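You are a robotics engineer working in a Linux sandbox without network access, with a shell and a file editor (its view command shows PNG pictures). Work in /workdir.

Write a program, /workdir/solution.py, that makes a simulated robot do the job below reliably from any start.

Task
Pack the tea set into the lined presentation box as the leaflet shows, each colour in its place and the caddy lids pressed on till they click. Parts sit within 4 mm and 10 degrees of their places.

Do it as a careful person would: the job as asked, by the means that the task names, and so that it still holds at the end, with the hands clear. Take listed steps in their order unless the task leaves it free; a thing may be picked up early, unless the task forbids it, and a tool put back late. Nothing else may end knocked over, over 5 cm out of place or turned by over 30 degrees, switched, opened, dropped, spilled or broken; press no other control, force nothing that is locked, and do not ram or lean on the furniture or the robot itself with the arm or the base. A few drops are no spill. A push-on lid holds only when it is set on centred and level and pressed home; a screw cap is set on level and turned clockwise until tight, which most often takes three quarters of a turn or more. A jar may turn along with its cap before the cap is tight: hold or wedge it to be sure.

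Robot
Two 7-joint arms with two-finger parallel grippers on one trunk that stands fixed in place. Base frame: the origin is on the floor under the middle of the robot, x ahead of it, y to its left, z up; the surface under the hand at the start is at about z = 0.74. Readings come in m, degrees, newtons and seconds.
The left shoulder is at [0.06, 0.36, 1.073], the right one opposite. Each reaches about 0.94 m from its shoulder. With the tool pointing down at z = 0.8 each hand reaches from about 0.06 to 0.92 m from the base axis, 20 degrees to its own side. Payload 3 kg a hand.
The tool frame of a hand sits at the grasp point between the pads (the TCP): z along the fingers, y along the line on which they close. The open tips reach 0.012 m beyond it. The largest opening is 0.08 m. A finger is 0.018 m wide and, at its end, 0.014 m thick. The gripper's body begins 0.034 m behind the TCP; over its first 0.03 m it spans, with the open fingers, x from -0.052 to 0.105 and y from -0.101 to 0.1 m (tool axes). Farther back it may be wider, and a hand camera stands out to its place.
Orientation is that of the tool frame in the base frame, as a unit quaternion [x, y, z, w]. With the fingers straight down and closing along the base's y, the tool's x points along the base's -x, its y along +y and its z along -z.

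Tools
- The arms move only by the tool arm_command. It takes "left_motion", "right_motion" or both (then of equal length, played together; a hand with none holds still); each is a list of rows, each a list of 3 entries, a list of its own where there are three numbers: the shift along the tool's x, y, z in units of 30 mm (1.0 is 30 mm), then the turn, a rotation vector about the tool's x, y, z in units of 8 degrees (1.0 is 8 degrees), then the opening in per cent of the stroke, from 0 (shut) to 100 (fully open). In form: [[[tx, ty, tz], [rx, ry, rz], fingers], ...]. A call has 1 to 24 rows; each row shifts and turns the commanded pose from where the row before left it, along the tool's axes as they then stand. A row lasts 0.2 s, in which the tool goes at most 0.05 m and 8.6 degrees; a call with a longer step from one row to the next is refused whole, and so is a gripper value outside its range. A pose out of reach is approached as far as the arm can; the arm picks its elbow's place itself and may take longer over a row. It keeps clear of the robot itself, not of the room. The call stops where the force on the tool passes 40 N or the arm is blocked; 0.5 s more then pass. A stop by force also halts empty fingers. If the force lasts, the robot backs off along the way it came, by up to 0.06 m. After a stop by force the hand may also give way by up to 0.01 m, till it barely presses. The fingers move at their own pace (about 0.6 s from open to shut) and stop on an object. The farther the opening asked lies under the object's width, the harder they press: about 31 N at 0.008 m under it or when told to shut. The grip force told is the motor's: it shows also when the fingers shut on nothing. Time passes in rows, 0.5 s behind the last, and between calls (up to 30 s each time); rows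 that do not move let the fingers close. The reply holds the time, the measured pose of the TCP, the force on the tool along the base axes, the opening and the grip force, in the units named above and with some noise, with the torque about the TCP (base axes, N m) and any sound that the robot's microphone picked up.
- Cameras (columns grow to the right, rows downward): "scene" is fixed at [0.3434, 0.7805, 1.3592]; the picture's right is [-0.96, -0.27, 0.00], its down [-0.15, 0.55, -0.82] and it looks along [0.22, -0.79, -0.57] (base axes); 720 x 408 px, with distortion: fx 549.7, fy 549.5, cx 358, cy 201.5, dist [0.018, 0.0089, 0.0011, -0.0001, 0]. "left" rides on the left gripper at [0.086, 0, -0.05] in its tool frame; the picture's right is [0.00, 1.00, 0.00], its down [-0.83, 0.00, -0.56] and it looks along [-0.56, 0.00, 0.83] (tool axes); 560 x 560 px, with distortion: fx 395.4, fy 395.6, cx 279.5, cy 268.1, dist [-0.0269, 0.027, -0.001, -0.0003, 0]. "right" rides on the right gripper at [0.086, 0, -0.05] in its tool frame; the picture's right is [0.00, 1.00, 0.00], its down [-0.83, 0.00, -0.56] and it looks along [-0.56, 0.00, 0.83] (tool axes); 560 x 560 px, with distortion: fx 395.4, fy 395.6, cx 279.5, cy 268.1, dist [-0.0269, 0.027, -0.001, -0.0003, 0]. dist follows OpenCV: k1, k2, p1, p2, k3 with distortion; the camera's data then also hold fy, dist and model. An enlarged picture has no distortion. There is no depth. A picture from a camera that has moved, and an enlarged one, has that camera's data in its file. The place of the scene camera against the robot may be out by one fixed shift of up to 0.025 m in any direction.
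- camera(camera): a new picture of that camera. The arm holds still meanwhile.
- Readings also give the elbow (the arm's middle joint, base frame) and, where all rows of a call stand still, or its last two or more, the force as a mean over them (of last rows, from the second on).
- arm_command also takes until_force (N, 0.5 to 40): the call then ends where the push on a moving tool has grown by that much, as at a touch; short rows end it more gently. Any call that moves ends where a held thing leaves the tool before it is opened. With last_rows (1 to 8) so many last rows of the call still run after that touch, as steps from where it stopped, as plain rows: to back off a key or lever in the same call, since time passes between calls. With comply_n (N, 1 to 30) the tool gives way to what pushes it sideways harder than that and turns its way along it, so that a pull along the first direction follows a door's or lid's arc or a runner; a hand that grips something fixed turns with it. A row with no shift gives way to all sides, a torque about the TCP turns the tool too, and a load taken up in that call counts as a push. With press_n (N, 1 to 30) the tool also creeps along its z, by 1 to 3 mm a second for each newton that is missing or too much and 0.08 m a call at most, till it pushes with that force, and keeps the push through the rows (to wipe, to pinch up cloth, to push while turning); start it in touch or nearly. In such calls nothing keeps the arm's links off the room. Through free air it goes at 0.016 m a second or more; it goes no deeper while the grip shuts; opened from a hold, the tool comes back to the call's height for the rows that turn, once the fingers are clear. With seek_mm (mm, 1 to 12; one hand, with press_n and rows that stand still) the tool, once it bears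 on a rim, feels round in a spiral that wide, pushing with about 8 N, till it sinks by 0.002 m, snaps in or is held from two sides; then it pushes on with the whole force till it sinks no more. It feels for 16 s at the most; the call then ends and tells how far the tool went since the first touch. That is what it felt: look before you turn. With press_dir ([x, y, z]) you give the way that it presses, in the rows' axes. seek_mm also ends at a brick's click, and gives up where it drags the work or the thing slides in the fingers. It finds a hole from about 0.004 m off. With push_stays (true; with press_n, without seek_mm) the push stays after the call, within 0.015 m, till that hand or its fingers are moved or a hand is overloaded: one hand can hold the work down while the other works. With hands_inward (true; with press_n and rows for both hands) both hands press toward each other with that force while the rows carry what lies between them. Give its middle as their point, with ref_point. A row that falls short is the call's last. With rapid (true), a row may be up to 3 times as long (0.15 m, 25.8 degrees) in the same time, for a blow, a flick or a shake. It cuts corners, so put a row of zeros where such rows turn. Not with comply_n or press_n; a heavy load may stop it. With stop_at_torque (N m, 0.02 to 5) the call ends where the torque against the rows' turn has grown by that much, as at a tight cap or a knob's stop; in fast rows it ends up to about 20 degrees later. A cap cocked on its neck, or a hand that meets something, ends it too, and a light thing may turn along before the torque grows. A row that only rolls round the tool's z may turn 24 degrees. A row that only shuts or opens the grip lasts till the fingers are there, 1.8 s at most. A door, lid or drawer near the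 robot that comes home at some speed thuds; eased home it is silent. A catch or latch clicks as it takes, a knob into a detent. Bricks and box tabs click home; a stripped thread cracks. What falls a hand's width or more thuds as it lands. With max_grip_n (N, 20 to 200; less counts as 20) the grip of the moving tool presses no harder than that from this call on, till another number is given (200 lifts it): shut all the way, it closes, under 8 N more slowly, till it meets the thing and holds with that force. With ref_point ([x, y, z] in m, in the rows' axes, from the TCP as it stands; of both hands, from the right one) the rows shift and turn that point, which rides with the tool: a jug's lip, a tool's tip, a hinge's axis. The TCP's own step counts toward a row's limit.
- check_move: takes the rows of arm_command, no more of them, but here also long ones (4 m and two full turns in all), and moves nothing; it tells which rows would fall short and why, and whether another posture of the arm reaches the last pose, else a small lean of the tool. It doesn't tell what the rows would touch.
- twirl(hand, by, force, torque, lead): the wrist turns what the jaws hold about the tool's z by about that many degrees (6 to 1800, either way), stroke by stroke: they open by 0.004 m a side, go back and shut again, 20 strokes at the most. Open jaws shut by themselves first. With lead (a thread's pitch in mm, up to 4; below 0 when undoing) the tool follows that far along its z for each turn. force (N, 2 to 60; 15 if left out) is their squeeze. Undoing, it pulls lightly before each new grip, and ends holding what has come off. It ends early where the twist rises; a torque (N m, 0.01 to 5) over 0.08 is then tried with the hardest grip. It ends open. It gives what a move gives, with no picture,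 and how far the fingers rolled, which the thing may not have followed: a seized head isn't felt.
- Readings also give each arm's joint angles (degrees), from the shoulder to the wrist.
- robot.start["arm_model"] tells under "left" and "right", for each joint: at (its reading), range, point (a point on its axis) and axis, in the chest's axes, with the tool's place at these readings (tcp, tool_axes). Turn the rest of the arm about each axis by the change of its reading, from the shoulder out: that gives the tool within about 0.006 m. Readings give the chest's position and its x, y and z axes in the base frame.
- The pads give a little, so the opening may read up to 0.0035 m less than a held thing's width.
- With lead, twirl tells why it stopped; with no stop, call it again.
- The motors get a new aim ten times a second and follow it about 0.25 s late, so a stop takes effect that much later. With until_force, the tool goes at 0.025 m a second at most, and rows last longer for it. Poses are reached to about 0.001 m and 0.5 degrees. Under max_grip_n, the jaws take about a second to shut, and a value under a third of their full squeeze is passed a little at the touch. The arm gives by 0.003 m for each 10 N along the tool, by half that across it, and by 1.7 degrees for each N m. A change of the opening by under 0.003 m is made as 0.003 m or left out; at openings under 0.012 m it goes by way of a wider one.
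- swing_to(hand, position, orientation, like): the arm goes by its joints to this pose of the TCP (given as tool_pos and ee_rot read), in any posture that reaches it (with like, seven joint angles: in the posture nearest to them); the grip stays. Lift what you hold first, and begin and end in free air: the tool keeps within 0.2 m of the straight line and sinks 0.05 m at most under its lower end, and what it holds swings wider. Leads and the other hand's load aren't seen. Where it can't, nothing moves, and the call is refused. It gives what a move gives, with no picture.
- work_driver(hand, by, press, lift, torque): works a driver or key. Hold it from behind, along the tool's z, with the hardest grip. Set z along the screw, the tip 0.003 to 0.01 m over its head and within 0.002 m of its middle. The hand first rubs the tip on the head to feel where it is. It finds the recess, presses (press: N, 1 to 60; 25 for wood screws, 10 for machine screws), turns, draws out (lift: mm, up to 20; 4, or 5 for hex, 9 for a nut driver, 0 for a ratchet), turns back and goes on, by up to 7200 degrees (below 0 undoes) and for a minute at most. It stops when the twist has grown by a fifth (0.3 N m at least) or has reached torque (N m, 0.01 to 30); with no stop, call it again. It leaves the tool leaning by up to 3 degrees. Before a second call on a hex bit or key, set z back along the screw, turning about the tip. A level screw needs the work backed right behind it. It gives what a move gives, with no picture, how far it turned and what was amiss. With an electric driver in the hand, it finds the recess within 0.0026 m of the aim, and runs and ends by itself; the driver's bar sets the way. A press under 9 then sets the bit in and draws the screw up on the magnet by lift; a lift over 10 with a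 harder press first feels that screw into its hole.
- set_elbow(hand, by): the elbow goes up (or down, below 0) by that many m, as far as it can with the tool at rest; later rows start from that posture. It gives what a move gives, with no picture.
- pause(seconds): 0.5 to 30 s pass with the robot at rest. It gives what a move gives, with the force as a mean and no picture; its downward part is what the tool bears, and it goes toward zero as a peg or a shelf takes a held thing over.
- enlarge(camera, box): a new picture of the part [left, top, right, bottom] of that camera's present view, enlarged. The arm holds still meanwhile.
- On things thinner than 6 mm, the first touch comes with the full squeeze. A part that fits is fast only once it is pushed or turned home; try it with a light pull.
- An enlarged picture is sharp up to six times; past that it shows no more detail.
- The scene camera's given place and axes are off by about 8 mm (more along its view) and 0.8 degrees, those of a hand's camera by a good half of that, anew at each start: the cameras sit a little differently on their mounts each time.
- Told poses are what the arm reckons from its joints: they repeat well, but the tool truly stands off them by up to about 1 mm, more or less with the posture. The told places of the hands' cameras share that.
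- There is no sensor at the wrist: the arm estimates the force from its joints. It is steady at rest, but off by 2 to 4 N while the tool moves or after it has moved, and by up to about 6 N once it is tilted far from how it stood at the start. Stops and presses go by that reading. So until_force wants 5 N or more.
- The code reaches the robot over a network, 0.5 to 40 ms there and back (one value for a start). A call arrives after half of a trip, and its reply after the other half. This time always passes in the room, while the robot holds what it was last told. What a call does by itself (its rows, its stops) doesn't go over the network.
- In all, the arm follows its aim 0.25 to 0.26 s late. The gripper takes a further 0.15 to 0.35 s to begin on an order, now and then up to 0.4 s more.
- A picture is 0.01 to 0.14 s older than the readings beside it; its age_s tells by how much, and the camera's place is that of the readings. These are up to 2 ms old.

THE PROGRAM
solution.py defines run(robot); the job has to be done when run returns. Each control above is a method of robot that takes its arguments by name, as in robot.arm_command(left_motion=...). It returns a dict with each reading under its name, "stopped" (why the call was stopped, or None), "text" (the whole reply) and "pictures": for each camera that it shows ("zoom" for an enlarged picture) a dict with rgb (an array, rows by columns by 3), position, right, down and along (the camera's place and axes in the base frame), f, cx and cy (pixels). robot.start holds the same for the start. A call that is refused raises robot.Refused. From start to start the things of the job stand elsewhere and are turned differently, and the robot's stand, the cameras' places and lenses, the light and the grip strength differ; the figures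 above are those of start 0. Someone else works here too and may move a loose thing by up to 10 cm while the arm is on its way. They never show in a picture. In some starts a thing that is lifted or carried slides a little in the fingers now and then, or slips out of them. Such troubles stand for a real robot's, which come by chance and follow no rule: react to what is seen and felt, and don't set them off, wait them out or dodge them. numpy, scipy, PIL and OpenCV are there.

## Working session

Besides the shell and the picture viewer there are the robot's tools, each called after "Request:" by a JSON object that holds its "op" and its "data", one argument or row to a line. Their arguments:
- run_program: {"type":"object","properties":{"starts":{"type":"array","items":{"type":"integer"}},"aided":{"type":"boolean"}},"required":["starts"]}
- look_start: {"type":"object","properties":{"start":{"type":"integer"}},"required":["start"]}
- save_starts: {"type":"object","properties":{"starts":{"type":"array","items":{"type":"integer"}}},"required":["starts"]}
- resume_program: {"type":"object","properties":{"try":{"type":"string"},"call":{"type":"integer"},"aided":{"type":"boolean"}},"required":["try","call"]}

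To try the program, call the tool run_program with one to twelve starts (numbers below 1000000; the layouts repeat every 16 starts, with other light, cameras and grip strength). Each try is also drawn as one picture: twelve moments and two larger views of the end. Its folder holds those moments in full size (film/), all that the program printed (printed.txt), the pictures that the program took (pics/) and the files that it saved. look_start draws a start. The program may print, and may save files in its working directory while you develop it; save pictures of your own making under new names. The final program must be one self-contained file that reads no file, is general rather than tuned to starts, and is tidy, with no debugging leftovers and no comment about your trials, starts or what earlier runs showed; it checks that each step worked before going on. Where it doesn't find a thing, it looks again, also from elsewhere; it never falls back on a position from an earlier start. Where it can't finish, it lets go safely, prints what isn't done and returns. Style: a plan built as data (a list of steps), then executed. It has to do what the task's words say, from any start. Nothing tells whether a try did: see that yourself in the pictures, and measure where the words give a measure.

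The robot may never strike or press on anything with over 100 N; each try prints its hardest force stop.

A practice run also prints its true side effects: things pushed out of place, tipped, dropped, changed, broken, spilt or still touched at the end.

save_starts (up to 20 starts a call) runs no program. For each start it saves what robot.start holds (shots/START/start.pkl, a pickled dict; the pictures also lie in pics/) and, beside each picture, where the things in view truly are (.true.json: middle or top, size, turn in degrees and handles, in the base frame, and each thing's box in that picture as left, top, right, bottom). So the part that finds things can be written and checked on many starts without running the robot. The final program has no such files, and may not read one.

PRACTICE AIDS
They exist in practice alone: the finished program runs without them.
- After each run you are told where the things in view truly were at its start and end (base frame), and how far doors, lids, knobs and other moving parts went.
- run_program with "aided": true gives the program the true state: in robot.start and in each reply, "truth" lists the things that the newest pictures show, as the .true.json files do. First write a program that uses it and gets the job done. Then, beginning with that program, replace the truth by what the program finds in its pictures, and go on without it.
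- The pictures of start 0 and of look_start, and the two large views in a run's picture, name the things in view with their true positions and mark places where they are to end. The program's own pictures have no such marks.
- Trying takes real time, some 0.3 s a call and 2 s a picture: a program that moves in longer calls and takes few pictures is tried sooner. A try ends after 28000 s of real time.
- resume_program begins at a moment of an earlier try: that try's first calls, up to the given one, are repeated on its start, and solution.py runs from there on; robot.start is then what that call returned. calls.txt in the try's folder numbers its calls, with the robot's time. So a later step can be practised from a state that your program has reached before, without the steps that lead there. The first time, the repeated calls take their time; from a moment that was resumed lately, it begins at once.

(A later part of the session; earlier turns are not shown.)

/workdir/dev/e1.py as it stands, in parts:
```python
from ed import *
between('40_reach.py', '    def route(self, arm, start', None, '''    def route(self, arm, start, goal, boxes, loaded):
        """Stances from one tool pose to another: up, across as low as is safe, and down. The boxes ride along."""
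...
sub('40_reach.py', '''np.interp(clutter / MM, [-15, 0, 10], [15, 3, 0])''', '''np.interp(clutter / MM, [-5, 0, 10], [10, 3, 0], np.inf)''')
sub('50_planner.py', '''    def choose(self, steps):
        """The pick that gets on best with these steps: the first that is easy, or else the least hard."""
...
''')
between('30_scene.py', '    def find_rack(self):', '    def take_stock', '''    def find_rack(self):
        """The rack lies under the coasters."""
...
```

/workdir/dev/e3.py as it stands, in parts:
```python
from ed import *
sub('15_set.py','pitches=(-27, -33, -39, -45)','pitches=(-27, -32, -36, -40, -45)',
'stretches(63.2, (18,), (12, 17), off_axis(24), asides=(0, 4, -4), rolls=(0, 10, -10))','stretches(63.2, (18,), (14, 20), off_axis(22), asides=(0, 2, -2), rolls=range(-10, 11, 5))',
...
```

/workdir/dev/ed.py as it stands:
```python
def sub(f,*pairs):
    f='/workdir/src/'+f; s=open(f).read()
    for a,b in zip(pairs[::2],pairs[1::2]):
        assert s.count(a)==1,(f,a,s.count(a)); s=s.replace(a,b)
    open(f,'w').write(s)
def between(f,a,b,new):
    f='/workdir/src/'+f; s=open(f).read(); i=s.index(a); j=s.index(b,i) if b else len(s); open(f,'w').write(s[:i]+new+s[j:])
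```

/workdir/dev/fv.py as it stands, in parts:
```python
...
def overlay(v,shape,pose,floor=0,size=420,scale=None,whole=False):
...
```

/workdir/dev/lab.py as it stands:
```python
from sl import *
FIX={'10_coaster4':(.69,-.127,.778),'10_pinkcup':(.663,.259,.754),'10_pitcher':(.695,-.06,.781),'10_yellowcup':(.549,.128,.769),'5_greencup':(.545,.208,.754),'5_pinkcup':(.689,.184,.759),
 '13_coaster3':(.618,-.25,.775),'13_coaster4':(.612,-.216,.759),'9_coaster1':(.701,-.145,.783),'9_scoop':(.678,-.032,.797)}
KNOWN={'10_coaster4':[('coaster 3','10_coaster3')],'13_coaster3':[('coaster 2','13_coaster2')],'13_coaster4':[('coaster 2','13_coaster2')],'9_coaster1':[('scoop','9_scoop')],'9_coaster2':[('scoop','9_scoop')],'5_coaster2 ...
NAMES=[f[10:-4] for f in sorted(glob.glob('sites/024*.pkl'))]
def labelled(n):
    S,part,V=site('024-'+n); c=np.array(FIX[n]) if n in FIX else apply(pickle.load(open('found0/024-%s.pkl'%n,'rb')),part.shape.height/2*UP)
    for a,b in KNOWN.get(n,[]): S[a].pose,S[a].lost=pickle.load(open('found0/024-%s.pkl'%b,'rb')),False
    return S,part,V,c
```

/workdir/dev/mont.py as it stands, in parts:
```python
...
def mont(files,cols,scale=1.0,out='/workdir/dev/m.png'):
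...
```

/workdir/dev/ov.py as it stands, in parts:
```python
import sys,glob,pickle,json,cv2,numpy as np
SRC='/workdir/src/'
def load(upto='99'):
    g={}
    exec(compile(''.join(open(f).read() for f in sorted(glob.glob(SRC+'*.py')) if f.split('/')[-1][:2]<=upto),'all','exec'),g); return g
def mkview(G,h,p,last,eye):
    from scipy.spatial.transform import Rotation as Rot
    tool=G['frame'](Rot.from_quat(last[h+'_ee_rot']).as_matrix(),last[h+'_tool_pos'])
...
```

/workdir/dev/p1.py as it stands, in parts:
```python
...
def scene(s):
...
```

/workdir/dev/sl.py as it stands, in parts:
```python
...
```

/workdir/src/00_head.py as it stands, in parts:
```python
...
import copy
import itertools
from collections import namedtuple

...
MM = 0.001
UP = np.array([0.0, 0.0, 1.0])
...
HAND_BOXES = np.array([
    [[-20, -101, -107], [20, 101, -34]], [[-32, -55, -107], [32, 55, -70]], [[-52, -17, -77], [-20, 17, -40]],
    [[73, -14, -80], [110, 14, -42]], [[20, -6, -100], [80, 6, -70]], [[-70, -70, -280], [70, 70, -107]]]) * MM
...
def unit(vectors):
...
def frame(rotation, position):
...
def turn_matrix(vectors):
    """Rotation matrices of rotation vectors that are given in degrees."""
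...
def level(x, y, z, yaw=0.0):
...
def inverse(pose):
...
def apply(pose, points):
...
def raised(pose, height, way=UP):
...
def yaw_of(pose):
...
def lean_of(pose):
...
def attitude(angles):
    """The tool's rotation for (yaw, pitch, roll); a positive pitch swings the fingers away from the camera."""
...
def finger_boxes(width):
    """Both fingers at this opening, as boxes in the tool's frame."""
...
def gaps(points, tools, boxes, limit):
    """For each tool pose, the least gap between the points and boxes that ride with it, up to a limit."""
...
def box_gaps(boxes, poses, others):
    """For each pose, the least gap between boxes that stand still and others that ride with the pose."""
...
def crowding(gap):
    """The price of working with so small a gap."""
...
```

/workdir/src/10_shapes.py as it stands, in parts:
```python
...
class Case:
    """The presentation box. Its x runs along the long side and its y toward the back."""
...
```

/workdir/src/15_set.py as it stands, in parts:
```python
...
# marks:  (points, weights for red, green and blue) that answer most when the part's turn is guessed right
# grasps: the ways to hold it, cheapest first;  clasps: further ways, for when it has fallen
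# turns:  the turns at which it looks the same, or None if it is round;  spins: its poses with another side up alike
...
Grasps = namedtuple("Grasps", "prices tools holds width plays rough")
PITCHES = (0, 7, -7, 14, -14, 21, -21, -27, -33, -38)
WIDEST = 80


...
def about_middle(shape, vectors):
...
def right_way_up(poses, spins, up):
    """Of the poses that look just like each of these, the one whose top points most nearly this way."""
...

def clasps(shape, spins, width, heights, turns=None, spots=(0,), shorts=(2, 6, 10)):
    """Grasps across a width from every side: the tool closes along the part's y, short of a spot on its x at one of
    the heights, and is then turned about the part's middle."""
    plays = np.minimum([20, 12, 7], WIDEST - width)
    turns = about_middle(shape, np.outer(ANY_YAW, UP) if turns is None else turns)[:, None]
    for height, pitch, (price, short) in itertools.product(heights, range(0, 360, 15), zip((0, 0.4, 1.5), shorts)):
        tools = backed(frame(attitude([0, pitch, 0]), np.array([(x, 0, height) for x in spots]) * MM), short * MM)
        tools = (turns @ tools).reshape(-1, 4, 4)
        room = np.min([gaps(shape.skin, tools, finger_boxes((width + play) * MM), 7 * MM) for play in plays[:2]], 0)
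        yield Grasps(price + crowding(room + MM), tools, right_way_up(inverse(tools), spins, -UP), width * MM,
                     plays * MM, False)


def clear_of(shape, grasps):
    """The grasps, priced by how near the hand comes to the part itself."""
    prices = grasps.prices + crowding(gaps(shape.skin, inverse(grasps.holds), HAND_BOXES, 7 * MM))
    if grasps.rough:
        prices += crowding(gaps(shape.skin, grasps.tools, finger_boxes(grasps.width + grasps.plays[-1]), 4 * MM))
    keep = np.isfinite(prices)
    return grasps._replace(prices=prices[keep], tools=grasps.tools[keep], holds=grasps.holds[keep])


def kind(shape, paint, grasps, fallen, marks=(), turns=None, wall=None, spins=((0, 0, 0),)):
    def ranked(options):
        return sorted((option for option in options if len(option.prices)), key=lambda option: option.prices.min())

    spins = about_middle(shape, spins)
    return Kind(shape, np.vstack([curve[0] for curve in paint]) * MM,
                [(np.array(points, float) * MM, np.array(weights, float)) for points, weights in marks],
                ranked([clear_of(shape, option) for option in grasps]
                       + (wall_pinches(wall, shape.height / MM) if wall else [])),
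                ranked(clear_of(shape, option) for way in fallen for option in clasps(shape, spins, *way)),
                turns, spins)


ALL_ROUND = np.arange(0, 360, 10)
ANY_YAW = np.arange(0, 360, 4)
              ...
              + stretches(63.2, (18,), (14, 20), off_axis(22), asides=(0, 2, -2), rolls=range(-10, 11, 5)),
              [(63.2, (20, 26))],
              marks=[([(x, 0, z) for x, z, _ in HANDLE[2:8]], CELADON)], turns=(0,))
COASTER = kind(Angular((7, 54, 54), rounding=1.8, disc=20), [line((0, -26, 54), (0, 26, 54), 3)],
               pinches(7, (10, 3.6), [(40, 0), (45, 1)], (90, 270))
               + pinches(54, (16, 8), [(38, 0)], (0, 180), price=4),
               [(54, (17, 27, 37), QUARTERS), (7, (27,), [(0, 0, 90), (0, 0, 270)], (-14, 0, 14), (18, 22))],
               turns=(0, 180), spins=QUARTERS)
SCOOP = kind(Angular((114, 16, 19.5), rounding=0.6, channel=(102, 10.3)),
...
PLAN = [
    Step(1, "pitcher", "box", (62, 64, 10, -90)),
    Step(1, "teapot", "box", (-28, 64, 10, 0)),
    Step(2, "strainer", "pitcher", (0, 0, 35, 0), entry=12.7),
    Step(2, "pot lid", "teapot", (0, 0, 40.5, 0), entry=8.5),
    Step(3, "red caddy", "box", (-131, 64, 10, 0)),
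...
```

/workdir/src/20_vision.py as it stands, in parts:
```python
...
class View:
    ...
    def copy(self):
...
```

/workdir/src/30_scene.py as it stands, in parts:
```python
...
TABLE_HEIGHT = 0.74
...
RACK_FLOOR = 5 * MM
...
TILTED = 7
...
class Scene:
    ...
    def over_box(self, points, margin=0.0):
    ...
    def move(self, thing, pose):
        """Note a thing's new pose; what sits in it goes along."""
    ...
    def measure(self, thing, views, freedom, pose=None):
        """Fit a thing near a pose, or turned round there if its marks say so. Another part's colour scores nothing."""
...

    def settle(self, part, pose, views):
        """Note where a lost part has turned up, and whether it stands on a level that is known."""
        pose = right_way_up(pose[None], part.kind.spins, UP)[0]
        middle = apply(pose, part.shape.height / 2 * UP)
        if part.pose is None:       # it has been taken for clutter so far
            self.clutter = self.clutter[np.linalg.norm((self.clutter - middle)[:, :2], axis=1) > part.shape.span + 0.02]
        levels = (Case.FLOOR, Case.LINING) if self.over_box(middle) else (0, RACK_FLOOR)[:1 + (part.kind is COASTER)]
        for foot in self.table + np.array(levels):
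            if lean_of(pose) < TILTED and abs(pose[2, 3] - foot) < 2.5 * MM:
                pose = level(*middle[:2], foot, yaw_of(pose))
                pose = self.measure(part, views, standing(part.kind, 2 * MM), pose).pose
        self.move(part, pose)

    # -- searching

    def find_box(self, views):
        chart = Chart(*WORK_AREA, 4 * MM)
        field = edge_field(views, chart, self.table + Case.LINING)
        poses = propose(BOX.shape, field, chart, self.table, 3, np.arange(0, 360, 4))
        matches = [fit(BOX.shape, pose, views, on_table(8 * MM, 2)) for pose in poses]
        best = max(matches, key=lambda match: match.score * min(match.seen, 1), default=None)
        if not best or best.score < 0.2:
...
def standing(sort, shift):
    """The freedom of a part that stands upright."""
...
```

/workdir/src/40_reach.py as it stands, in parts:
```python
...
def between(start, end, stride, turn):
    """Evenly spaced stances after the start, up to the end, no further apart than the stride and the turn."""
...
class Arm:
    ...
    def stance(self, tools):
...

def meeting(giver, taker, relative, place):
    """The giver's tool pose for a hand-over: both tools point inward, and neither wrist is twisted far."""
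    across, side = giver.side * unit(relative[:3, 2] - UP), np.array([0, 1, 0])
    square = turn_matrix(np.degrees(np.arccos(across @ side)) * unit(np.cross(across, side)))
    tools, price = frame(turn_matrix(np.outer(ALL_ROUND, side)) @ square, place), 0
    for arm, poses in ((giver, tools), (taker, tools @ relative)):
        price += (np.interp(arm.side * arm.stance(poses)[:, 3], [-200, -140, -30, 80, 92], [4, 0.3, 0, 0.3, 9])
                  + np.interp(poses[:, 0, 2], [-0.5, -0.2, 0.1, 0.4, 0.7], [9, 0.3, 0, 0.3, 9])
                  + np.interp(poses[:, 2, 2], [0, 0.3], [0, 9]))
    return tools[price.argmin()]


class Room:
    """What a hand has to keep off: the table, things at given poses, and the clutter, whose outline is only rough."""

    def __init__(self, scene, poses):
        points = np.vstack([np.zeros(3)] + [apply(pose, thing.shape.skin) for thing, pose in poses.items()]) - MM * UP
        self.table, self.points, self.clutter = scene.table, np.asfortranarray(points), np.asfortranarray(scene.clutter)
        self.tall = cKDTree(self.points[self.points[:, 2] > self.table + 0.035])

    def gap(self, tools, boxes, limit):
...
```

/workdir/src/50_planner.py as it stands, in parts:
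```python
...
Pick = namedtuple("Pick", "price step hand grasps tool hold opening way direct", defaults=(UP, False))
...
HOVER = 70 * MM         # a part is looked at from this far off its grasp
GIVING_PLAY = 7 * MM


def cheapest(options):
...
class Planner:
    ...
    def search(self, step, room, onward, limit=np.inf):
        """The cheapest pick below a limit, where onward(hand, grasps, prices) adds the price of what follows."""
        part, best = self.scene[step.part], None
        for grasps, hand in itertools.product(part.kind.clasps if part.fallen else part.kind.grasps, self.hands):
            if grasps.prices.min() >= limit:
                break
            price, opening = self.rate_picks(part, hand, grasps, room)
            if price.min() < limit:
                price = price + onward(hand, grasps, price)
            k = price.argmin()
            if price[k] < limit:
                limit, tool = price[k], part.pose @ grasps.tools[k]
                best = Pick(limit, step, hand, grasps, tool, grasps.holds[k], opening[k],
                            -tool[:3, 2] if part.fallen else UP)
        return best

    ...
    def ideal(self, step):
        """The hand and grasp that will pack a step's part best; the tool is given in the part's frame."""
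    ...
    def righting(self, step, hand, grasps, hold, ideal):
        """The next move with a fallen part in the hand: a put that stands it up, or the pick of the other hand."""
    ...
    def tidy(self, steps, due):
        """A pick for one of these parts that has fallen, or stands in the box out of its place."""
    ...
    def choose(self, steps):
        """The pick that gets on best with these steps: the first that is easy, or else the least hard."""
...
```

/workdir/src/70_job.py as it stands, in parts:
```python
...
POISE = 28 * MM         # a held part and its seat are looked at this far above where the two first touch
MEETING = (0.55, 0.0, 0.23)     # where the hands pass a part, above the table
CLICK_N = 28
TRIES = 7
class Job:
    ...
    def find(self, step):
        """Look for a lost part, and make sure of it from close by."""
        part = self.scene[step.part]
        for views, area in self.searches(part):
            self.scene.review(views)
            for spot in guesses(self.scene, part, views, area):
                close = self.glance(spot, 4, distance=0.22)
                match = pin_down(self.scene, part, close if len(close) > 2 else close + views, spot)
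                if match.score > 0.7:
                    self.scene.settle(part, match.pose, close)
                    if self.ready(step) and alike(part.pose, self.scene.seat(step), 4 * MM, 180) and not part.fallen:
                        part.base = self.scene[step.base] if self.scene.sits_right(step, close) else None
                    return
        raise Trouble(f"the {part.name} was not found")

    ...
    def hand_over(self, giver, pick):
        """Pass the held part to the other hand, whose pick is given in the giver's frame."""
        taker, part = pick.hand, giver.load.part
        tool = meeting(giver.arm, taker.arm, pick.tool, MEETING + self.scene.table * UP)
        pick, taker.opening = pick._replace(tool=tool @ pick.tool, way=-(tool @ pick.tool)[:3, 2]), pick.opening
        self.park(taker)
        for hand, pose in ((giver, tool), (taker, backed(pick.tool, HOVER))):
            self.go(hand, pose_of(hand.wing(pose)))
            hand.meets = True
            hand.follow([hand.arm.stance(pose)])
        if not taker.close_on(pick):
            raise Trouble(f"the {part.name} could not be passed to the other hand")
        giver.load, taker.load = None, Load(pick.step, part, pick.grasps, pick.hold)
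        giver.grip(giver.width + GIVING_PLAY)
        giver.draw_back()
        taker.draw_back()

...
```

```bash
cd /workdir/dev; export OMP_NUM_THREADS=1 OPENBLAS_NUM_THREADS=1; cat > q.py <<'EOF'
from ed import *
sub('00_head.py','import itertools\n','import functools\nimport itertools\n')
sub('15_set.py','''                ranked(clear_of(shape, option) for way in fallen for option in clasps(shape, spins, *way)),
                turns, spins)''','''                functools.cache(lambda: ranked(clear_of(shape, option) for way in fallen
                                               for option in clasps(shape, spins, *way))), turns, spins)''',
'np.outer(ANY_YAW, UP) if turns is None','np.outer(ALL_ROUND, UP) if turns is None',
'[(63.2, (20, 26))]','[(63.2, (20, 26), np.outer(ANY_YAW, UP))]',
'clasps: further ways, for when it has fallen','clasps(): the ways for when it has fallen')
sub('50_planner.py','part.kind.clasps if','part.kind.clasps() if')
EOF
python3 q.py; cat > r1.py <<'EOF'
"""offline rescue planner: r1.py sites|synth [filter]"""
import ov; _load=ov.load; G0=_load('60'); ov.load=lambda *a: G0
from lab import *; from p3 import FH, mk
import time
def plan(S,part,tag):
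    H=[FH('left'),FH('right')]; P=Planner(S,H); step=next(s for s in PLAN if s.part==part.name); t=time.time()
    pk=P.tidy([step],[step]) or P.choose([step])
    if not pk: print(tag,'lean %.0f'%lean_of(part.pose),'NO PICK %.0fs'%(time.time()-t),flush=True); return
    o='%s lean %.0f %s %s %.1f tilt %.0f open+%.0f'%(tag,lean_of(part.pose),pk.hand.name[0],'direct' if pk.direct else 'relay',pk.price,180-lean_of(pk.tool),(pk.opening-pk.grasps.width)*1e3)
    h,gr,hold=pk.hand,pk.grasps,pk.hold
    for _ in range(3*int(part.fallen)):
        mv=P.righting(step,h,gr,hold,P.ideal(step))
        if not isinstance(mv,Pick): o+=' put %s'%(mv and '%.1f'%mv.price); break
        T=meeting(h.arm,mv.hand.arm,mv.tool,np.array([.55,0,.97]))
        g=box_gaps(np.vstack([HAND_BOXES,finger_boxes(gr.width)]),mv.tool[None],np.vstack([HAND_BOXES,finger_boxes(mv.opening)]))[0]
        o+=' | pass %.1f ang %.0f gap %.0f %s %s'%(mv.price,lean_of(mv.tool),g*1e3,h.arm.stance(T)[3:].round().astype(int),mv.hand.arm.stance(T@mv.tool)[3:].round().astype(int))
        h,gr,hold=mv.hand,mv.grasps,mv.hold
    print(o,'%.0fs'%(time.time()-t),flush=True)
if sys.argv[1]=='sites':
    for n in NAMES:
        if n in ('10_greencaddy','10_greencup','10_yellowcup','9_scoop','5_greencup'): continue
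        S,part,V,c=labelled(n); S.settle(part,pickle.load(open('found/024-%s.pkl'%n,'rb')),V[:3]); plan(S,part,n)
else:
    rng=np.random.default_rng(1)
    for name,tilts in (('red caddy',(90,180)),('red lid',(90,180)),('pink cup',(85,110,180)),('pitcher',(90,180)),('teapot',(80,110,160,180)),('strainer',(52,180)),('pot lid',(55,128)),('scoop',(90,180)),('coaster 1',(90,))):
        for tilt in tilts:
          for xy in ((.42,.1),(.6,.33),(.86,.3)):
            S=mk('023_start68'); part=S[name]
            for o in S.parts.values(): o.lost=o is not part
            R=turn_matrix([0,0,rng.uniform(0,360)])@turn_matrix([0,tilt,0] if name=='coaster 1' else [tilt,0,0])@turn_matrix([0,0,36*(name=='teapot')]); R=frame(R,[0,0,0])
            c=apply(R,part.shape.height/2*UP); part.pose=frame(R[:3,:3],[xy[0]-c[0],xy[1]-c[1],S.table-apply(R,part.shape.hull)[:,2].min()]); plan(S,part,'%s %s'%(name,xy))
EOF
(python3 r1.py sites > o1.txt 2>&1 &) ; timeout 560 python3 r1.py synth > o2.txt 2>&1; cat o1.txt; cat o2.txt
```

```text
10_coaster1 lean 12 r relay 7.4 tilt 3 open+20 put 3.2 1s
10_coaster3 lean 90 r relay 14.2 tilt 0 open+12 | pass 5.5 ang 90 gap 14 [84 44 17] [-174   17   44] put 3.2 1s
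10_coaster4 lean 54 NO PICK 3s
10_pinkcup lean 169 l relay 10.2 tilt 5 open+12 | pass 5.0 ang 165 gap 9 [-25  26 -84] [75 81 34] put 0.4 3s
10_pitcher lean 39 r relay 5.7 tilt 10 open+20 put 0.4 3s
10_potlid lean 55 l relay 14.3 tilt 5 open+12 put 6.6 3s
10_scoop lean 90 r relay 14.6 tilt 0 open+7 | pass 6.6 ang 90 gap 11 [ 0  0 45] [-180    0   45] put 0.4 2s
10_whitecup lean 26 l relay 5.2 tilt 4 open+20 put 0.2 2s
13_coaster2 lean 89 NO PICK 2s
13_coaster3 lean 0 r direct 1.0 tilt 0 open+10 0s
13_coaster4 lean 90 r relay 14.2 tilt 1 open+20 | pass 5.7 ang 90 gap 14 [92 45 -6] [ -2   6 -45] put 3.4 1s
13_pinkcup lean 11 r relay 10.4 tilt 5 open+12 put 0.2 2s
13_redcaddy lean 90 r relay 17.0 tilt 17 open+7 | pass 5.0 ang 90 gap 9 [92 45 -6] [-242  -42   18] put 0.1 3s
13_teapot lean 161 l relay 10.1 tilt 12 open+12 | pass 5.0 ang 165 gap 15 [ 15 -12 -88] [-71 -80  40] put 2.0 5s
13_whitecup lean 0 l direct 3.1 tilt 0 open+5 0s
5_blackcup lean 0 l direct 1.9 tilt 7 open+18 0s
5_bluecup lean 74 r relay 11.9 tilt 29 open+7 put 0.3 13s
5_coaster2 lean 1 r direct 4.5 tilt 1 open+10 0s
5_coaster4 lean 71 NO PICK 2s
5_greenlid lean 37 r relay 5.8 tilt 7 open+20 put 1.0 8s
5_pinkcup lean 35 l relay 5.3 tilt 7 open+20 put 0.2 2s
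5_pitcher lean 0 r direct 0.9 tilt 0 open+18 0s
5_redcaddy lean 89 r relay 9.5 tilt 5 open+20 | pass 5.0 ang 90 gap 9 [92 45 -6] [-102   43   13] put 0.4 11s
5_scoop lean 11 r relay 7.3 tilt 11 open+20 put 0.5 2s
5_teapot lean 76 r relay 13.1 tilt 23 open+7 put 2.3 3s
5_whitecup lean 0 l direct 2.8 tilt 0 open+10 0s
9_blackcup lean 7 l direct 1.8 tilt 7 open+18 0s
9_coaster1 lean 13 l relay 10.8 tilt 20 open+20 put 3.8 1s
9_coaster2 lean 14 r relay 14.3 tilt 1 open+20 | pass 5.5 ang 165 gap 18 [15 35 86] [ 75 -86 -35] put 3.0 1s
9_greencaddy lean 90 r relay 10.5 tilt 1 open+7 | pass 5.0 ang 90 gap 9 [92 45 -6] [-102   43   13] put 0.2 13s
9_greencup lean 0 l direct 2.9 tilt 0 open+18 0s
9_pinkcup lean 42 l relay 8.7 tilt 13 open+12 put 0.5 2s
9_strainer lean 179 NO PICK 1s
9_teapot lean 103 l relay 14.5 tilt 18 open+17 | pass 7.3 ang 124 gap 6 [-92  62  10] [39 45 43] put 1.7 2s
9_yellowcup lean 10 NO PICK 5s
red caddy (0.42, 0.1) lean 90 r relay 9.6 tilt 0 open+20 | pass 5.0 ang 90 gap 9 [92 45 -6] [-102   43   13] put 0.0 6s
red caddy (0.6, 0.33) lean 90 l relay 9.3 tilt 0 open+20 | pass 5.0 ang 90 gap 9 [-92  45   6] [82 45  2] put 0.3 4s
red caddy (0.86, 0.3) lean 90 l relay 10.0 tilt 15 open+20 | pass 5.0 ang 105 gap 9 [-94  52   9] [44 40 34] put 0.4 2s
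red caddy (0.42, 0.1) lean 180 l relay 9.2 tilt 0 open+20 | pass 5.0 ang 180 gap 10 [-30  45 -78] [50 69 58] put 0.0 4s
red caddy (0.6, 0.33) lean 180 l relay 9.1 tilt 0 open+20 | pass 5.0 ang 180 gap 18 [-100   89   16] [-10 -16  89] put 0.3 2s
red caddy (0.86, 0.3) lean 180 l relay 10.0 tilt 15 open+20 | pass 5.0 ang 165 gap 9 [ 79 -81 -18] [141  50 -66] put 0.5 1s
red lid (0.42, 0.1) lean 90 r relay 11.5 tilt 45 open+20 | pass 5.1 ang 135 gap 9 [-78 -65  22] [-192  -22   65] put 0.0 8s
red lid (0.6, 0.33) lean 90 l relay 18.7 tilt 18 open+20 | pass 11.1 ang 120 gap 4 [ 45 -38 -47] [-8 -2 61] put 0.4 4s
red lid (0.86, 0.3) lean 90 l relay 18.4 tilt 25 open+12 | pass 11.1 ang 120 gap 4 [ 45 -38 -47] [-8 -2 61] put 0.6 4s
red lid (0.42, 0.1) lean 180 r relay 10.5 tilt 0 open+20 | pass 5.0 ang 180 gap 10 [80 89 16] [-30  45 -78] put 0.1 1s
red lid (0.6, 0.33) lean 180 l relay 10.2 tilt 0 open+20 | pass 5.0 ang 180 gap 22 [ 60 -78 -45] [30 45 78] put 0.4 1s
red lid (0.86, 0.3) lean 180 l relay 11.5 tilt 15 open+20 | pass 5.0 ang 165 gap 9 [ 79 -81 -18] [151  38 -73] put 0.5 1s
pink cup (0.42, 0.1) lean 85 l relay 20.3 tilt 28 open+12 | pass 10.0 ang 119 gap 5 [-227  -37   49] [187   3 -61] put 0.1 15s
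pink cup (0.6, 0.33) lean 85 l relay 12.3 tilt 51 open+12 | pass 5.0 ang 135 gap 9 [ 78 -65 -22] [32 43 53] put 0.4 5s
pink cup (0.86, 0.3) lean 85 l relay 16.5 tilt 20 open+20 | pass 10.5 ang 91 gap 4 [-76  45  -7] [140  27 -37] put 0.6 6s
pink cup (0.42, 0.1) lean 110 r relay 12.1 tilt 10 open+20 | pass 6.4 ang 120 gap 6 [ 96  59 -12] [ 14  -9 -60] put 0.0 13s
pink cup (0.6, 0.33) lean 110 l relay 12.9 tilt 10 open+20 | pass 6.4 ang 120 gap 6 [-78  57 -24] [188   3 -62] put 0.3 5s
pink cup (0.86, 0.3) lean 110 l relay 12.6 tilt 21 open+12 | pass 6.4 ang 120 gap 6 [-78  57 -24] [148  42 -45] put 0.5 5s
pink cup (0.42, 0.1) lean 180 r relay 10.2 tilt 0 open+20 | pass 5.0 ang 180 gap 18 [30 45 78] [-100   89   16] put 0.1 3s
pink cup (0.6, 0.33) lean 180 l relay 9.9 tilt 0 open+20 | pass 5.0 ang 180 gap 22 [-100   89   16] [10 16 89] put 0.3 2s
pink cup (0.86, 0.3) lean 180 l relay 11.1 tilt 15 open+20 | pass 5.0 ang 165 gap 21 [ 43 -52 -68] [47 68 52] put 0.5 1s
pitcher (0.42, 0.1) lean 90 l relay 6.2 tilt 31 open+20 put 0.3 10s
pitcher (0.6, 0.33) lean 90 l relay 10.1 tilt 0 open+20 | pass 5.7 ang 90 gap 8 [-92  45   6] [62 42 18] put 0.3 6s
pitcher (0.86, 0.3) lean 90 l relay 10.3 tilt 10 open+20 | pass 5.7 ang 90 gap 8 [-92  45   6] [112  40 -21] put 0.5 5s
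pitcher (0.42, 0.1) lean 180 l relay 8.9 tilt 0 open+20 | pass 5.0 ang 180 gap 10 [-30  45 -78] [78 88 19] put 0.1 4s
pitcher (0.6, 0.33) lean 180 l relay 8.8 tilt 0 open+20 | pass 5.0 ang 180 gap 23 [ 70 -85 -31] [30 45 78] put 0.3 2s
pitcher (0.86, 0.3) lean 180 l relay 9.6 tilt 15 open+20 | pass 5.0 ang 165 gap 21 [ -5  20 -89] [-75 -85  35] put 0.5 1s
teapot (0.42, 0.1) lean 80 l relay 7.1 tilt 20 open+17 put 0.9 11s
teapot (0.6, 0.33) lean 80 l relay 7.5 tilt 50 open+17 put 0.6 5s
teapot (0.86, 0.3) lean 80 l relay 15.4 tilt 24 open+17 put 1.4 5s
teapot (0.42, 0.1) lean 110 l relay 12.6 tilt 25 open+17 | pass 5.0 ang 135 gap 7 [ 78 -65 -22] [46 55 41] put 0.0 5s
teapot (0.6, 0.33) lean 110 l relay 14.8 tilt 10 open+17 | pass 7.3 ang 124 gap 6 [-92  62  10] [39 45 43] put 0.4 4s
teapot (0.86, 0.3) lean 110 l relay 19.2 tilt 22 open+17 | pass 7.3 ang 124 gap 6 [ 80 -60 -27] [227 -58 -31] put 0.5 3s
teapot (0.42, 0.1) lean 160 l relay 9.6 tilt 5 open+17 | pass 5.0 ang 165 gap 15 [ 43 -52 -68] [81 85  5] put 0.1 2s
teapot (0.6, 0.33) lean 160 l relay 9.5 tilt 5 open+17 | pass 5.0 ang 165 gap 13 [ 43 -52 -68] [85 85 -1] put 0.3 2s
teapot (0.86, 0.3) lean 160 l relay 10.9 tilt 20 open+12 | pass 5.0 ang 165 gap 15 [ 25 -26 -84] [31 55 69] put 0.5 1s
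teapot (0.42, 0.1) lean 180 l relay 9.3 tilt 0 open+17 | pass 5.0 ang 180 gap 11 [-30  45 -78] [74 87 25] put 0.0 3s
teapot (0.6, 0.33) lean 180 l relay 9.2 tilt 0 open+17 | pass 5.0 ang 180 gap 11 [-100   89   16] [-36 -53  73] put 0.3 1s
teapot (0.86, 0.3) lean 180 l relay 10.1 tilt 15 open+17 | pass 5.0 ang 165 gap 9 [ 79 -81 -18] [145  46 -69] put 0.5 1s
strainer (0.42, 0.1) lean 52 r relay 6.7 tilt 7 open+20 put 0.7 4s
strainer (0.6, 0.33) lean 52 l relay 6.4 tilt 7 open+20 put 0.9 2s
strainer (0.86, 0.3) lean 52 l relay 7.1 tilt 10 open+20 put 0.8 2s
strainer (0.42, 0.1) lean 180 r relay 12.4 tilt 0 open+20 | pass 5.0 ang 180 gap 13 [-80 -89  16] [-50  69 -58] put 0.3 1s
strainer (0.6, 0.33) lean 180 l relay 12.1 tilt 0 open+20 | pass 5.0 ang 180 gap 26 [-100   89   16] [10 16 89] put 0.5 1s
strainer (0.86, 0.3) lean 180 l relay 14.5 tilt 15 open+20 | pass 5.0 ang 165 gap 14 [ 25 -26 -84] [35 59 65] put 0.7 1s
pot lid (0.42, 0.1) lean 55 r relay 7.7 tilt 25 open+20 put 0.2 4s
pot lid (0.6, 0.33) lean 55 l relay 8.9 tilt 28 open+20 put 0.1 3s
pot lid (0.86, 0.3) lean 55 l relay 7.5 tilt 10 open+20 put 0.3 2s
pot lid (0.42, 0.1) lean 128 l relay 9.7 tilt 8 open+20 | pass 5.0 ang 120 gap 7 [-78  57 -24] [158  34 -52] put 0.1 2s
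pot lid (0.6, 0.33) lean 128 l relay 9.7 tilt 7 open+20 | pass 5.0 ang 135 gap 7 [ 78 -65 -22] [182 -11 -68] put 0.3 1s
pot lid (0.86, 0.3) lean 128 l relay 11.2 tilt 8 open+20 | pass 6.0 ang 120 gap 3 [ 78 -57 -24] [162   8 -61] put 0.5 1s
scoop (0.42, 0.1) lean 90 r relay 12.9 tilt 0 open+20 | pass 5.5 ang 90 gap 9 [ 0  0 45] [-180    0   45] put 0.1 1s
scoop (0.6, 0.33) lean 90 l relay 12.5 tilt 0 open+20 | pass 5.5 ang 90 gap 9 [ -4  11 -45] [ 4 11 45] put 0.4 1s
scoop (0.86, 0.3) lean 90 l relay 13.4 tilt 0 open+20 | pass 5.5 ang 90 gap 9 [  0   0 -45] [180   0 -45] put 0.6 1s
scoop (0.42, 0.1) lean 180 r relay 11.7 tilt 0 open+20 | pass 5.0 ang 180 gap 25 [30 45 78] [-30  45 -78] put 0.1 1s
scoop (0.6, 0.33) lean 180 l relay 11.3 tilt 0 open+20 | pass 5.0 ang 180 gap 25 [-30  45 -78] [30 45 78] put 0.4 1s
scoop (0.86, 0.3) lean 180 l relay 11.7 tilt 0 open+20 | pass 5.0 ang 180 gap 25 [-30  45 -78] [30 45 78] put 0.6 1s
coaster 1 (0.42, 0.1) lean 90 r relay 13.2 tilt 0 open+20 | pass 5.5 ang 90 gap 14 [84 44 17] [-174   17   44] put 3.1 1s
coaster 1 (0.6, 0.33) lean 90 l relay 12.9 tilt 0 open+20 | pass 5.5 ang 90 gap 14 [-92  45   6] [ 2  6 45] put 3.0 1s
coaster 1 (0.86, 0.3) lean 90 l relay 14.5 tilt 0 open+20 | pass 5.5 ang 90 gap 14 [-92  45   6] [ 2  6 45] put 3.0 1s
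```

```bash
cd /workdir/dev; export OMP_NUM_THREADS=1 OPENBLAS_NUM_THREADS=1; cat > q.py <<'EOF'
from lab import *
from fv import overlay
ims=[]
for n in ('10_coaster4','13_coaster2','5_coaster4','9_strainer','9_yellowcup'):
    S,part,V,c=labelled(n); pose=pickle.load(open('found/024-%s.pkl'%n,'rb'))
    sh=copy.copy(part.shape); sh.span=.075; print(n,(apply(inverse(S.box.pose),apply(pose,sh.height/2*UP))*1e3).round(), (apply(pose,sh.hull)[:,2].min()-S.table)*1e3)
    ims+=[overlay(v,sh,pose,0,300) for v in V[:2]]
mont(ims,4,1,'a.png')
EOF
python3 q.py
```

```text
10_coaster4 [127.  60.  38.] 9.606700839872362
13_coaster2 [94. -9. 27.] 22.640288415467392
5_coaster4 [148.  -7.  36.] 24.133920278384014
9_strainer [335. 268.  10.] -0.25074083107945455
9_yellowcup [-66. -11.  23.] 7.240441723418312
```

View /workdir/dev/a.png

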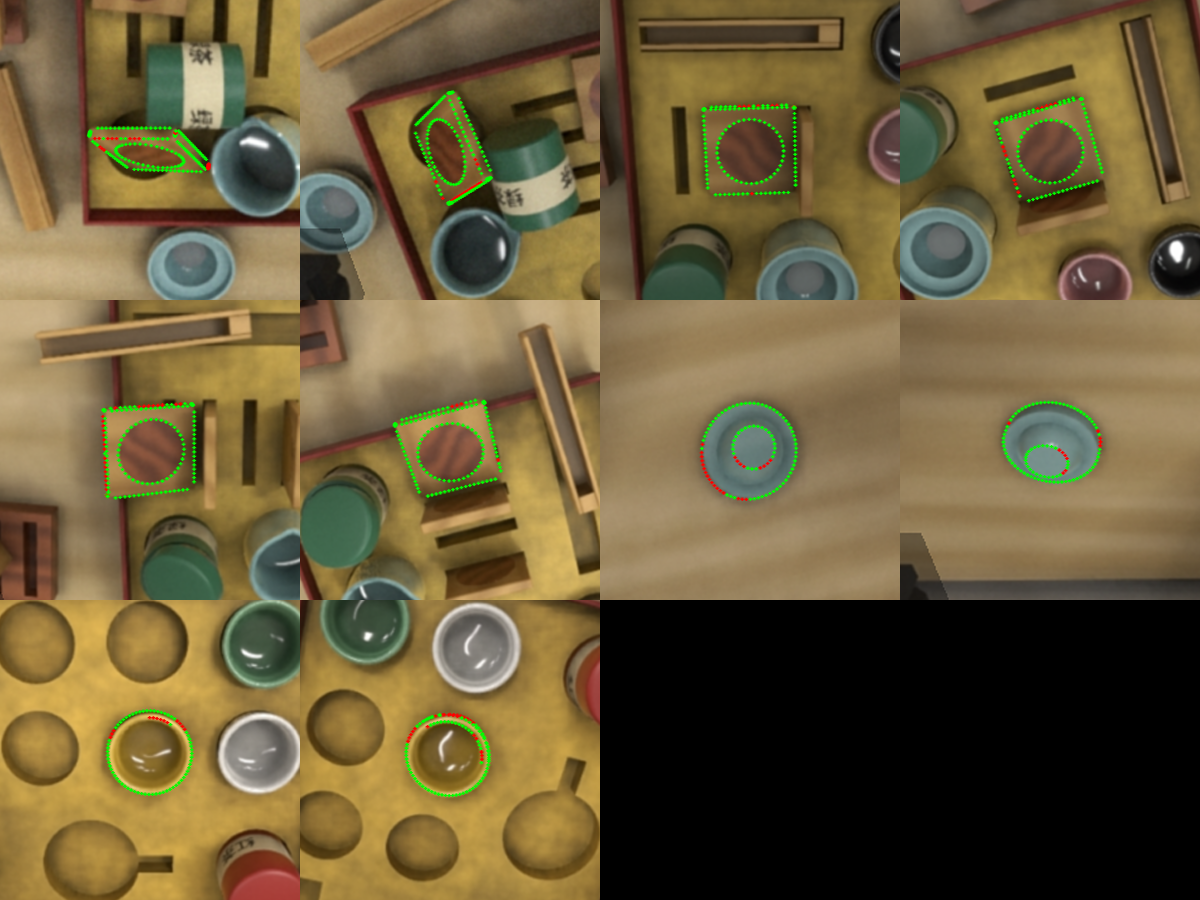

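```bash
cd /workdir/dev; export OMP_NUM_THREADS=1 OPENBLAS_NUM_THREADS=1; cat > q.py <<'EOF'
from ed import *
between('15_set.py','def clasps(','def clear_of(','''def clasps(shape, spins, width, heights, turns=None, spots=(0,), contacts=CONTACTS):
    """Grasps across a width from every side: the tool closes along the part's y, with a contact (x, z, price) of its
    pads on a spot of the part's x at one of the heights, and is then turned about the part's middle."""
    plays = np.minimum([20, 12, 6], WIDEST - width)
    turns = about_middle(shape, np.outer(ALL_ROUND, UP) if turns is None else turns)[:, None]
    for height, pitch, (x, z, price) in itertools.product(heights, range(0, 360, 15), contacts):
        tools = frame(attitude([0, pitch, 0]), np.array([(spot, 0, height) for spot in spots]) * MM)
        tools = (turns @ tools @ level(-x * MM, 0, -z * MM)).reshape(-1, 4, 4)
        room = np.min([gaps(shape.skin, tools, finger_boxes((width + play) * MM), 7 * MM) for play in plays[:2]], 0)
        yield Grasps(price + crowding(room + MM), tools, right_way_up(inverse(tools), spins, -UP), width * MM,
                     plays * MM, False)


''')
sub('15_set.py','WIDEST = 80\n','CONTACTS = [(0, 2, 0), (0, 6, 0.4), (0, 10.3, 1.5), (5.5, 9.5, 3), (-5.5, 9.5, 3)]\nWIDEST = 80\n',
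'(-14, 0, 14), (18, 22))]','(-14, 0, 14),\n                                               [(0, 18, 0), (0, 23, 0.3), (0, 29, 1)])]')
between('30_scene.py','    def settle(','    # -- searching','''    def settle(self, part, match, views):
        """Note where a lost part has turned up. If it seems to stand on a known level, or to lie on one, it does."""
        pose = right_way_up(match.pose[None], part.kind.spins, UP)[0]
        middle, lowest = apply(pose, part.shape.height / 2 * UP), apply(pose, part.shape.hull)[:, 2].min()
        if part.pose is None:       # it has been taken for clutter so far
            self.clutter = self.clutter[np.linalg.norm((self.clutter - middle)[:, :2], axis=1) > part.shape.span + 0.02]
        levels = (Case.FLOOR, Case.LINING) if self.over_box(middle) else (0, RACK_FLOOR)[:1 + (part.kind is COASTER)]
        ground = min(self.table + np.array(levels), key=lambda height: abs(height - lowest))
        if abs(lowest - ground) < 4 * MM:
            pose = raised(pose, max(0, ground - lowest))
            upright = self.measure(part, views, standing(part.kind, 2 * MM), level(*middle[:2], ground, yaw_of(pose)))
            if lean_of(pose) < 2 * TILTED and upright.score > match.score - 0.1:
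                pose = upright.pose
        self.move(part, pose)

''')
between('40_reach.py','def meeting(','class Room:','''def meeting(giver, taker, relative, place):
    """The price and the giver's tool pose for a hand-over: both tools point inward, and no wrist is twisted far."""
    across, side = giver.side * unit(relative[:3, 2] - UP), np.array([0, 1, 0])
    square = turn_matrix(np.degrees(np.arccos(across @ side)) * unit(np.cross(across, side)))
    tools, price = frame(turn_matrix(np.outer(ALL_ROUND, side)) @ square, place), 0
    for arm, poses in ((giver, tools), (taker, tools @ relative)):
        price += (np.interp(arm.side * arm.stance(poses)[:, 3], [-215, -160, -30, 80, 95], [9, 0.3, 0, 0.3, 9])
                  + np.interp(poses[:, 0, 2], [-0.6, -0.3, 0.1, 0.5, 0.8], [9, 0.2, 0, 0.2, 9])
                  + np.interp(poses[:, 2, 2], [0, 0.3], [0, 9]))
    return max(0, price.min() - 1), tools[price.argmin()]


''')
sub('50_planner.py','''                k = price.argmin()
                best = cheapest([best, Pick(price[k], step, taker, takes, tools[k], takes.holds[k], takes.width + play)])
''','''                for k in price.argsort():
                    if price[k] >= (best.price if best else np.inf):
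                        break
                    total = price[k] + meeting(giver.arm, taker.arm, tools[k], MEETING)[0]
                    best = cheapest([best, Pick(total, step, taker, takes, tools[k], takes.holds[k], takes.width + play)])
''','GIVING_PLAY = 7 * MM\n','GIVING_PLAY = 7 * MM\nMEETING = (0.55, 0.0, TABLE_HEIGHT + 0.23)      # where the hands pass a part\n')
sub('70_job.py','MEETING = (0.55, 0.0, 0.23)     # where the hands pass a part, above the table\n','',
'pick.tool, MEETING + self.scene.table * UP)','pick.tool, MEETING)[1]','self.scene.settle(part, match.pose, close)','self.scene.settle(part, match, close)')
EOF
python3 q.py; sed -i "s/np.array(\[.55,0,.97\]))/MEETING)[1]/; s/S.settle(part,pickle.load(open('found\/024-%s.pkl'%n,'rb')),V\[:3\])/S.settle(part,Match(pickle.load(open('found\/024-%s.pkl'%n,'rb')),.8),V[:3])/" r1.py
(python3 r1.py sites > o1.txt 2>&1 &) ; timeout 570 python3 r1.py synth > o2.txt 2>&1; cat o1.txt o2.txt | awk '{if ($0 ~ /NO PICK|Error|Trace|line/ ) print; else { n=split($0,a," "); t=a[n]+0; for(i=1;i<n;i++) if ((a[i]=="relay" && a[i+1]>15) || t>20) {print; break} } }'; wc -l o1.txt o2.txt
```

```text
10_coaster4 lean 54 NO PICK 6s
13_coaster2 lean 89 r relay 19.9 tilt 1 open+6 | pass 7.3 ang 90 gap 15 [92 45 -6] [ -2   6 -45] put 4.9 3s
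13_redcaddy lean 90 r relay 15.2 tilt 7 open+6 | pass 5.0 ang 90 gap 10 [92 45 -6] [-92  45   6] put 0.1 7s
5_bluecup lean 74 l relay 10.7 tilt 15 open+20 put 0.7 27s
5_coaster4 lean 71 r relay 18.5 tilt 11 open+6 | pass 7.0 ang 120 gap 18 [ 96  59 -12] [ -6  12 -59] put 4.7 3s
9_strainer lean 179 r relay 15.8 tilt 30 open+6 | pass 5.0 ang 150 gap 16 [29 22 83] [-99  86  -8] put 0.8 2s
red lid (0.6, 0.33) lean 90 l relay 18.2 tilt 18 open+20 | pass 8.8 ang 91 gap 4 [-76  45  -7] [140  27 -37] put 0.4 7s
red lid (0.86, 0.3) lean 90 l relay 18.3 tilt 25 open+12 | pass 11.0 ang 120 gap 4 [ 45 -38 -47] [-8 -2 61] put 0.6 6s
pink cup (0.42, 0.1) lean 85 r relay 10.0 tilt 25 open+20 put 0.7 25s
pink cup (0.86, 0.3) lean 85 l relay 16.0 tilt 20 open+20 | pass 7.4 ang 91 gap 5 [-76  45  -7] [140  27 -37] put 0.6 7s
teapot (0.86, 0.3) lean 80 l relay 15.1 tilt 24 open+17 put 1.3 11s
teapot (0.86, 0.3) lean 110 l relay 18.8 tilt 22 open+17 | pass 7.1 ang 124 gap 6 [ 80 -60 -27] [47 58 31] put 0.5 6s
  35 o1.txt
  60 o2.txt
  95 total
```

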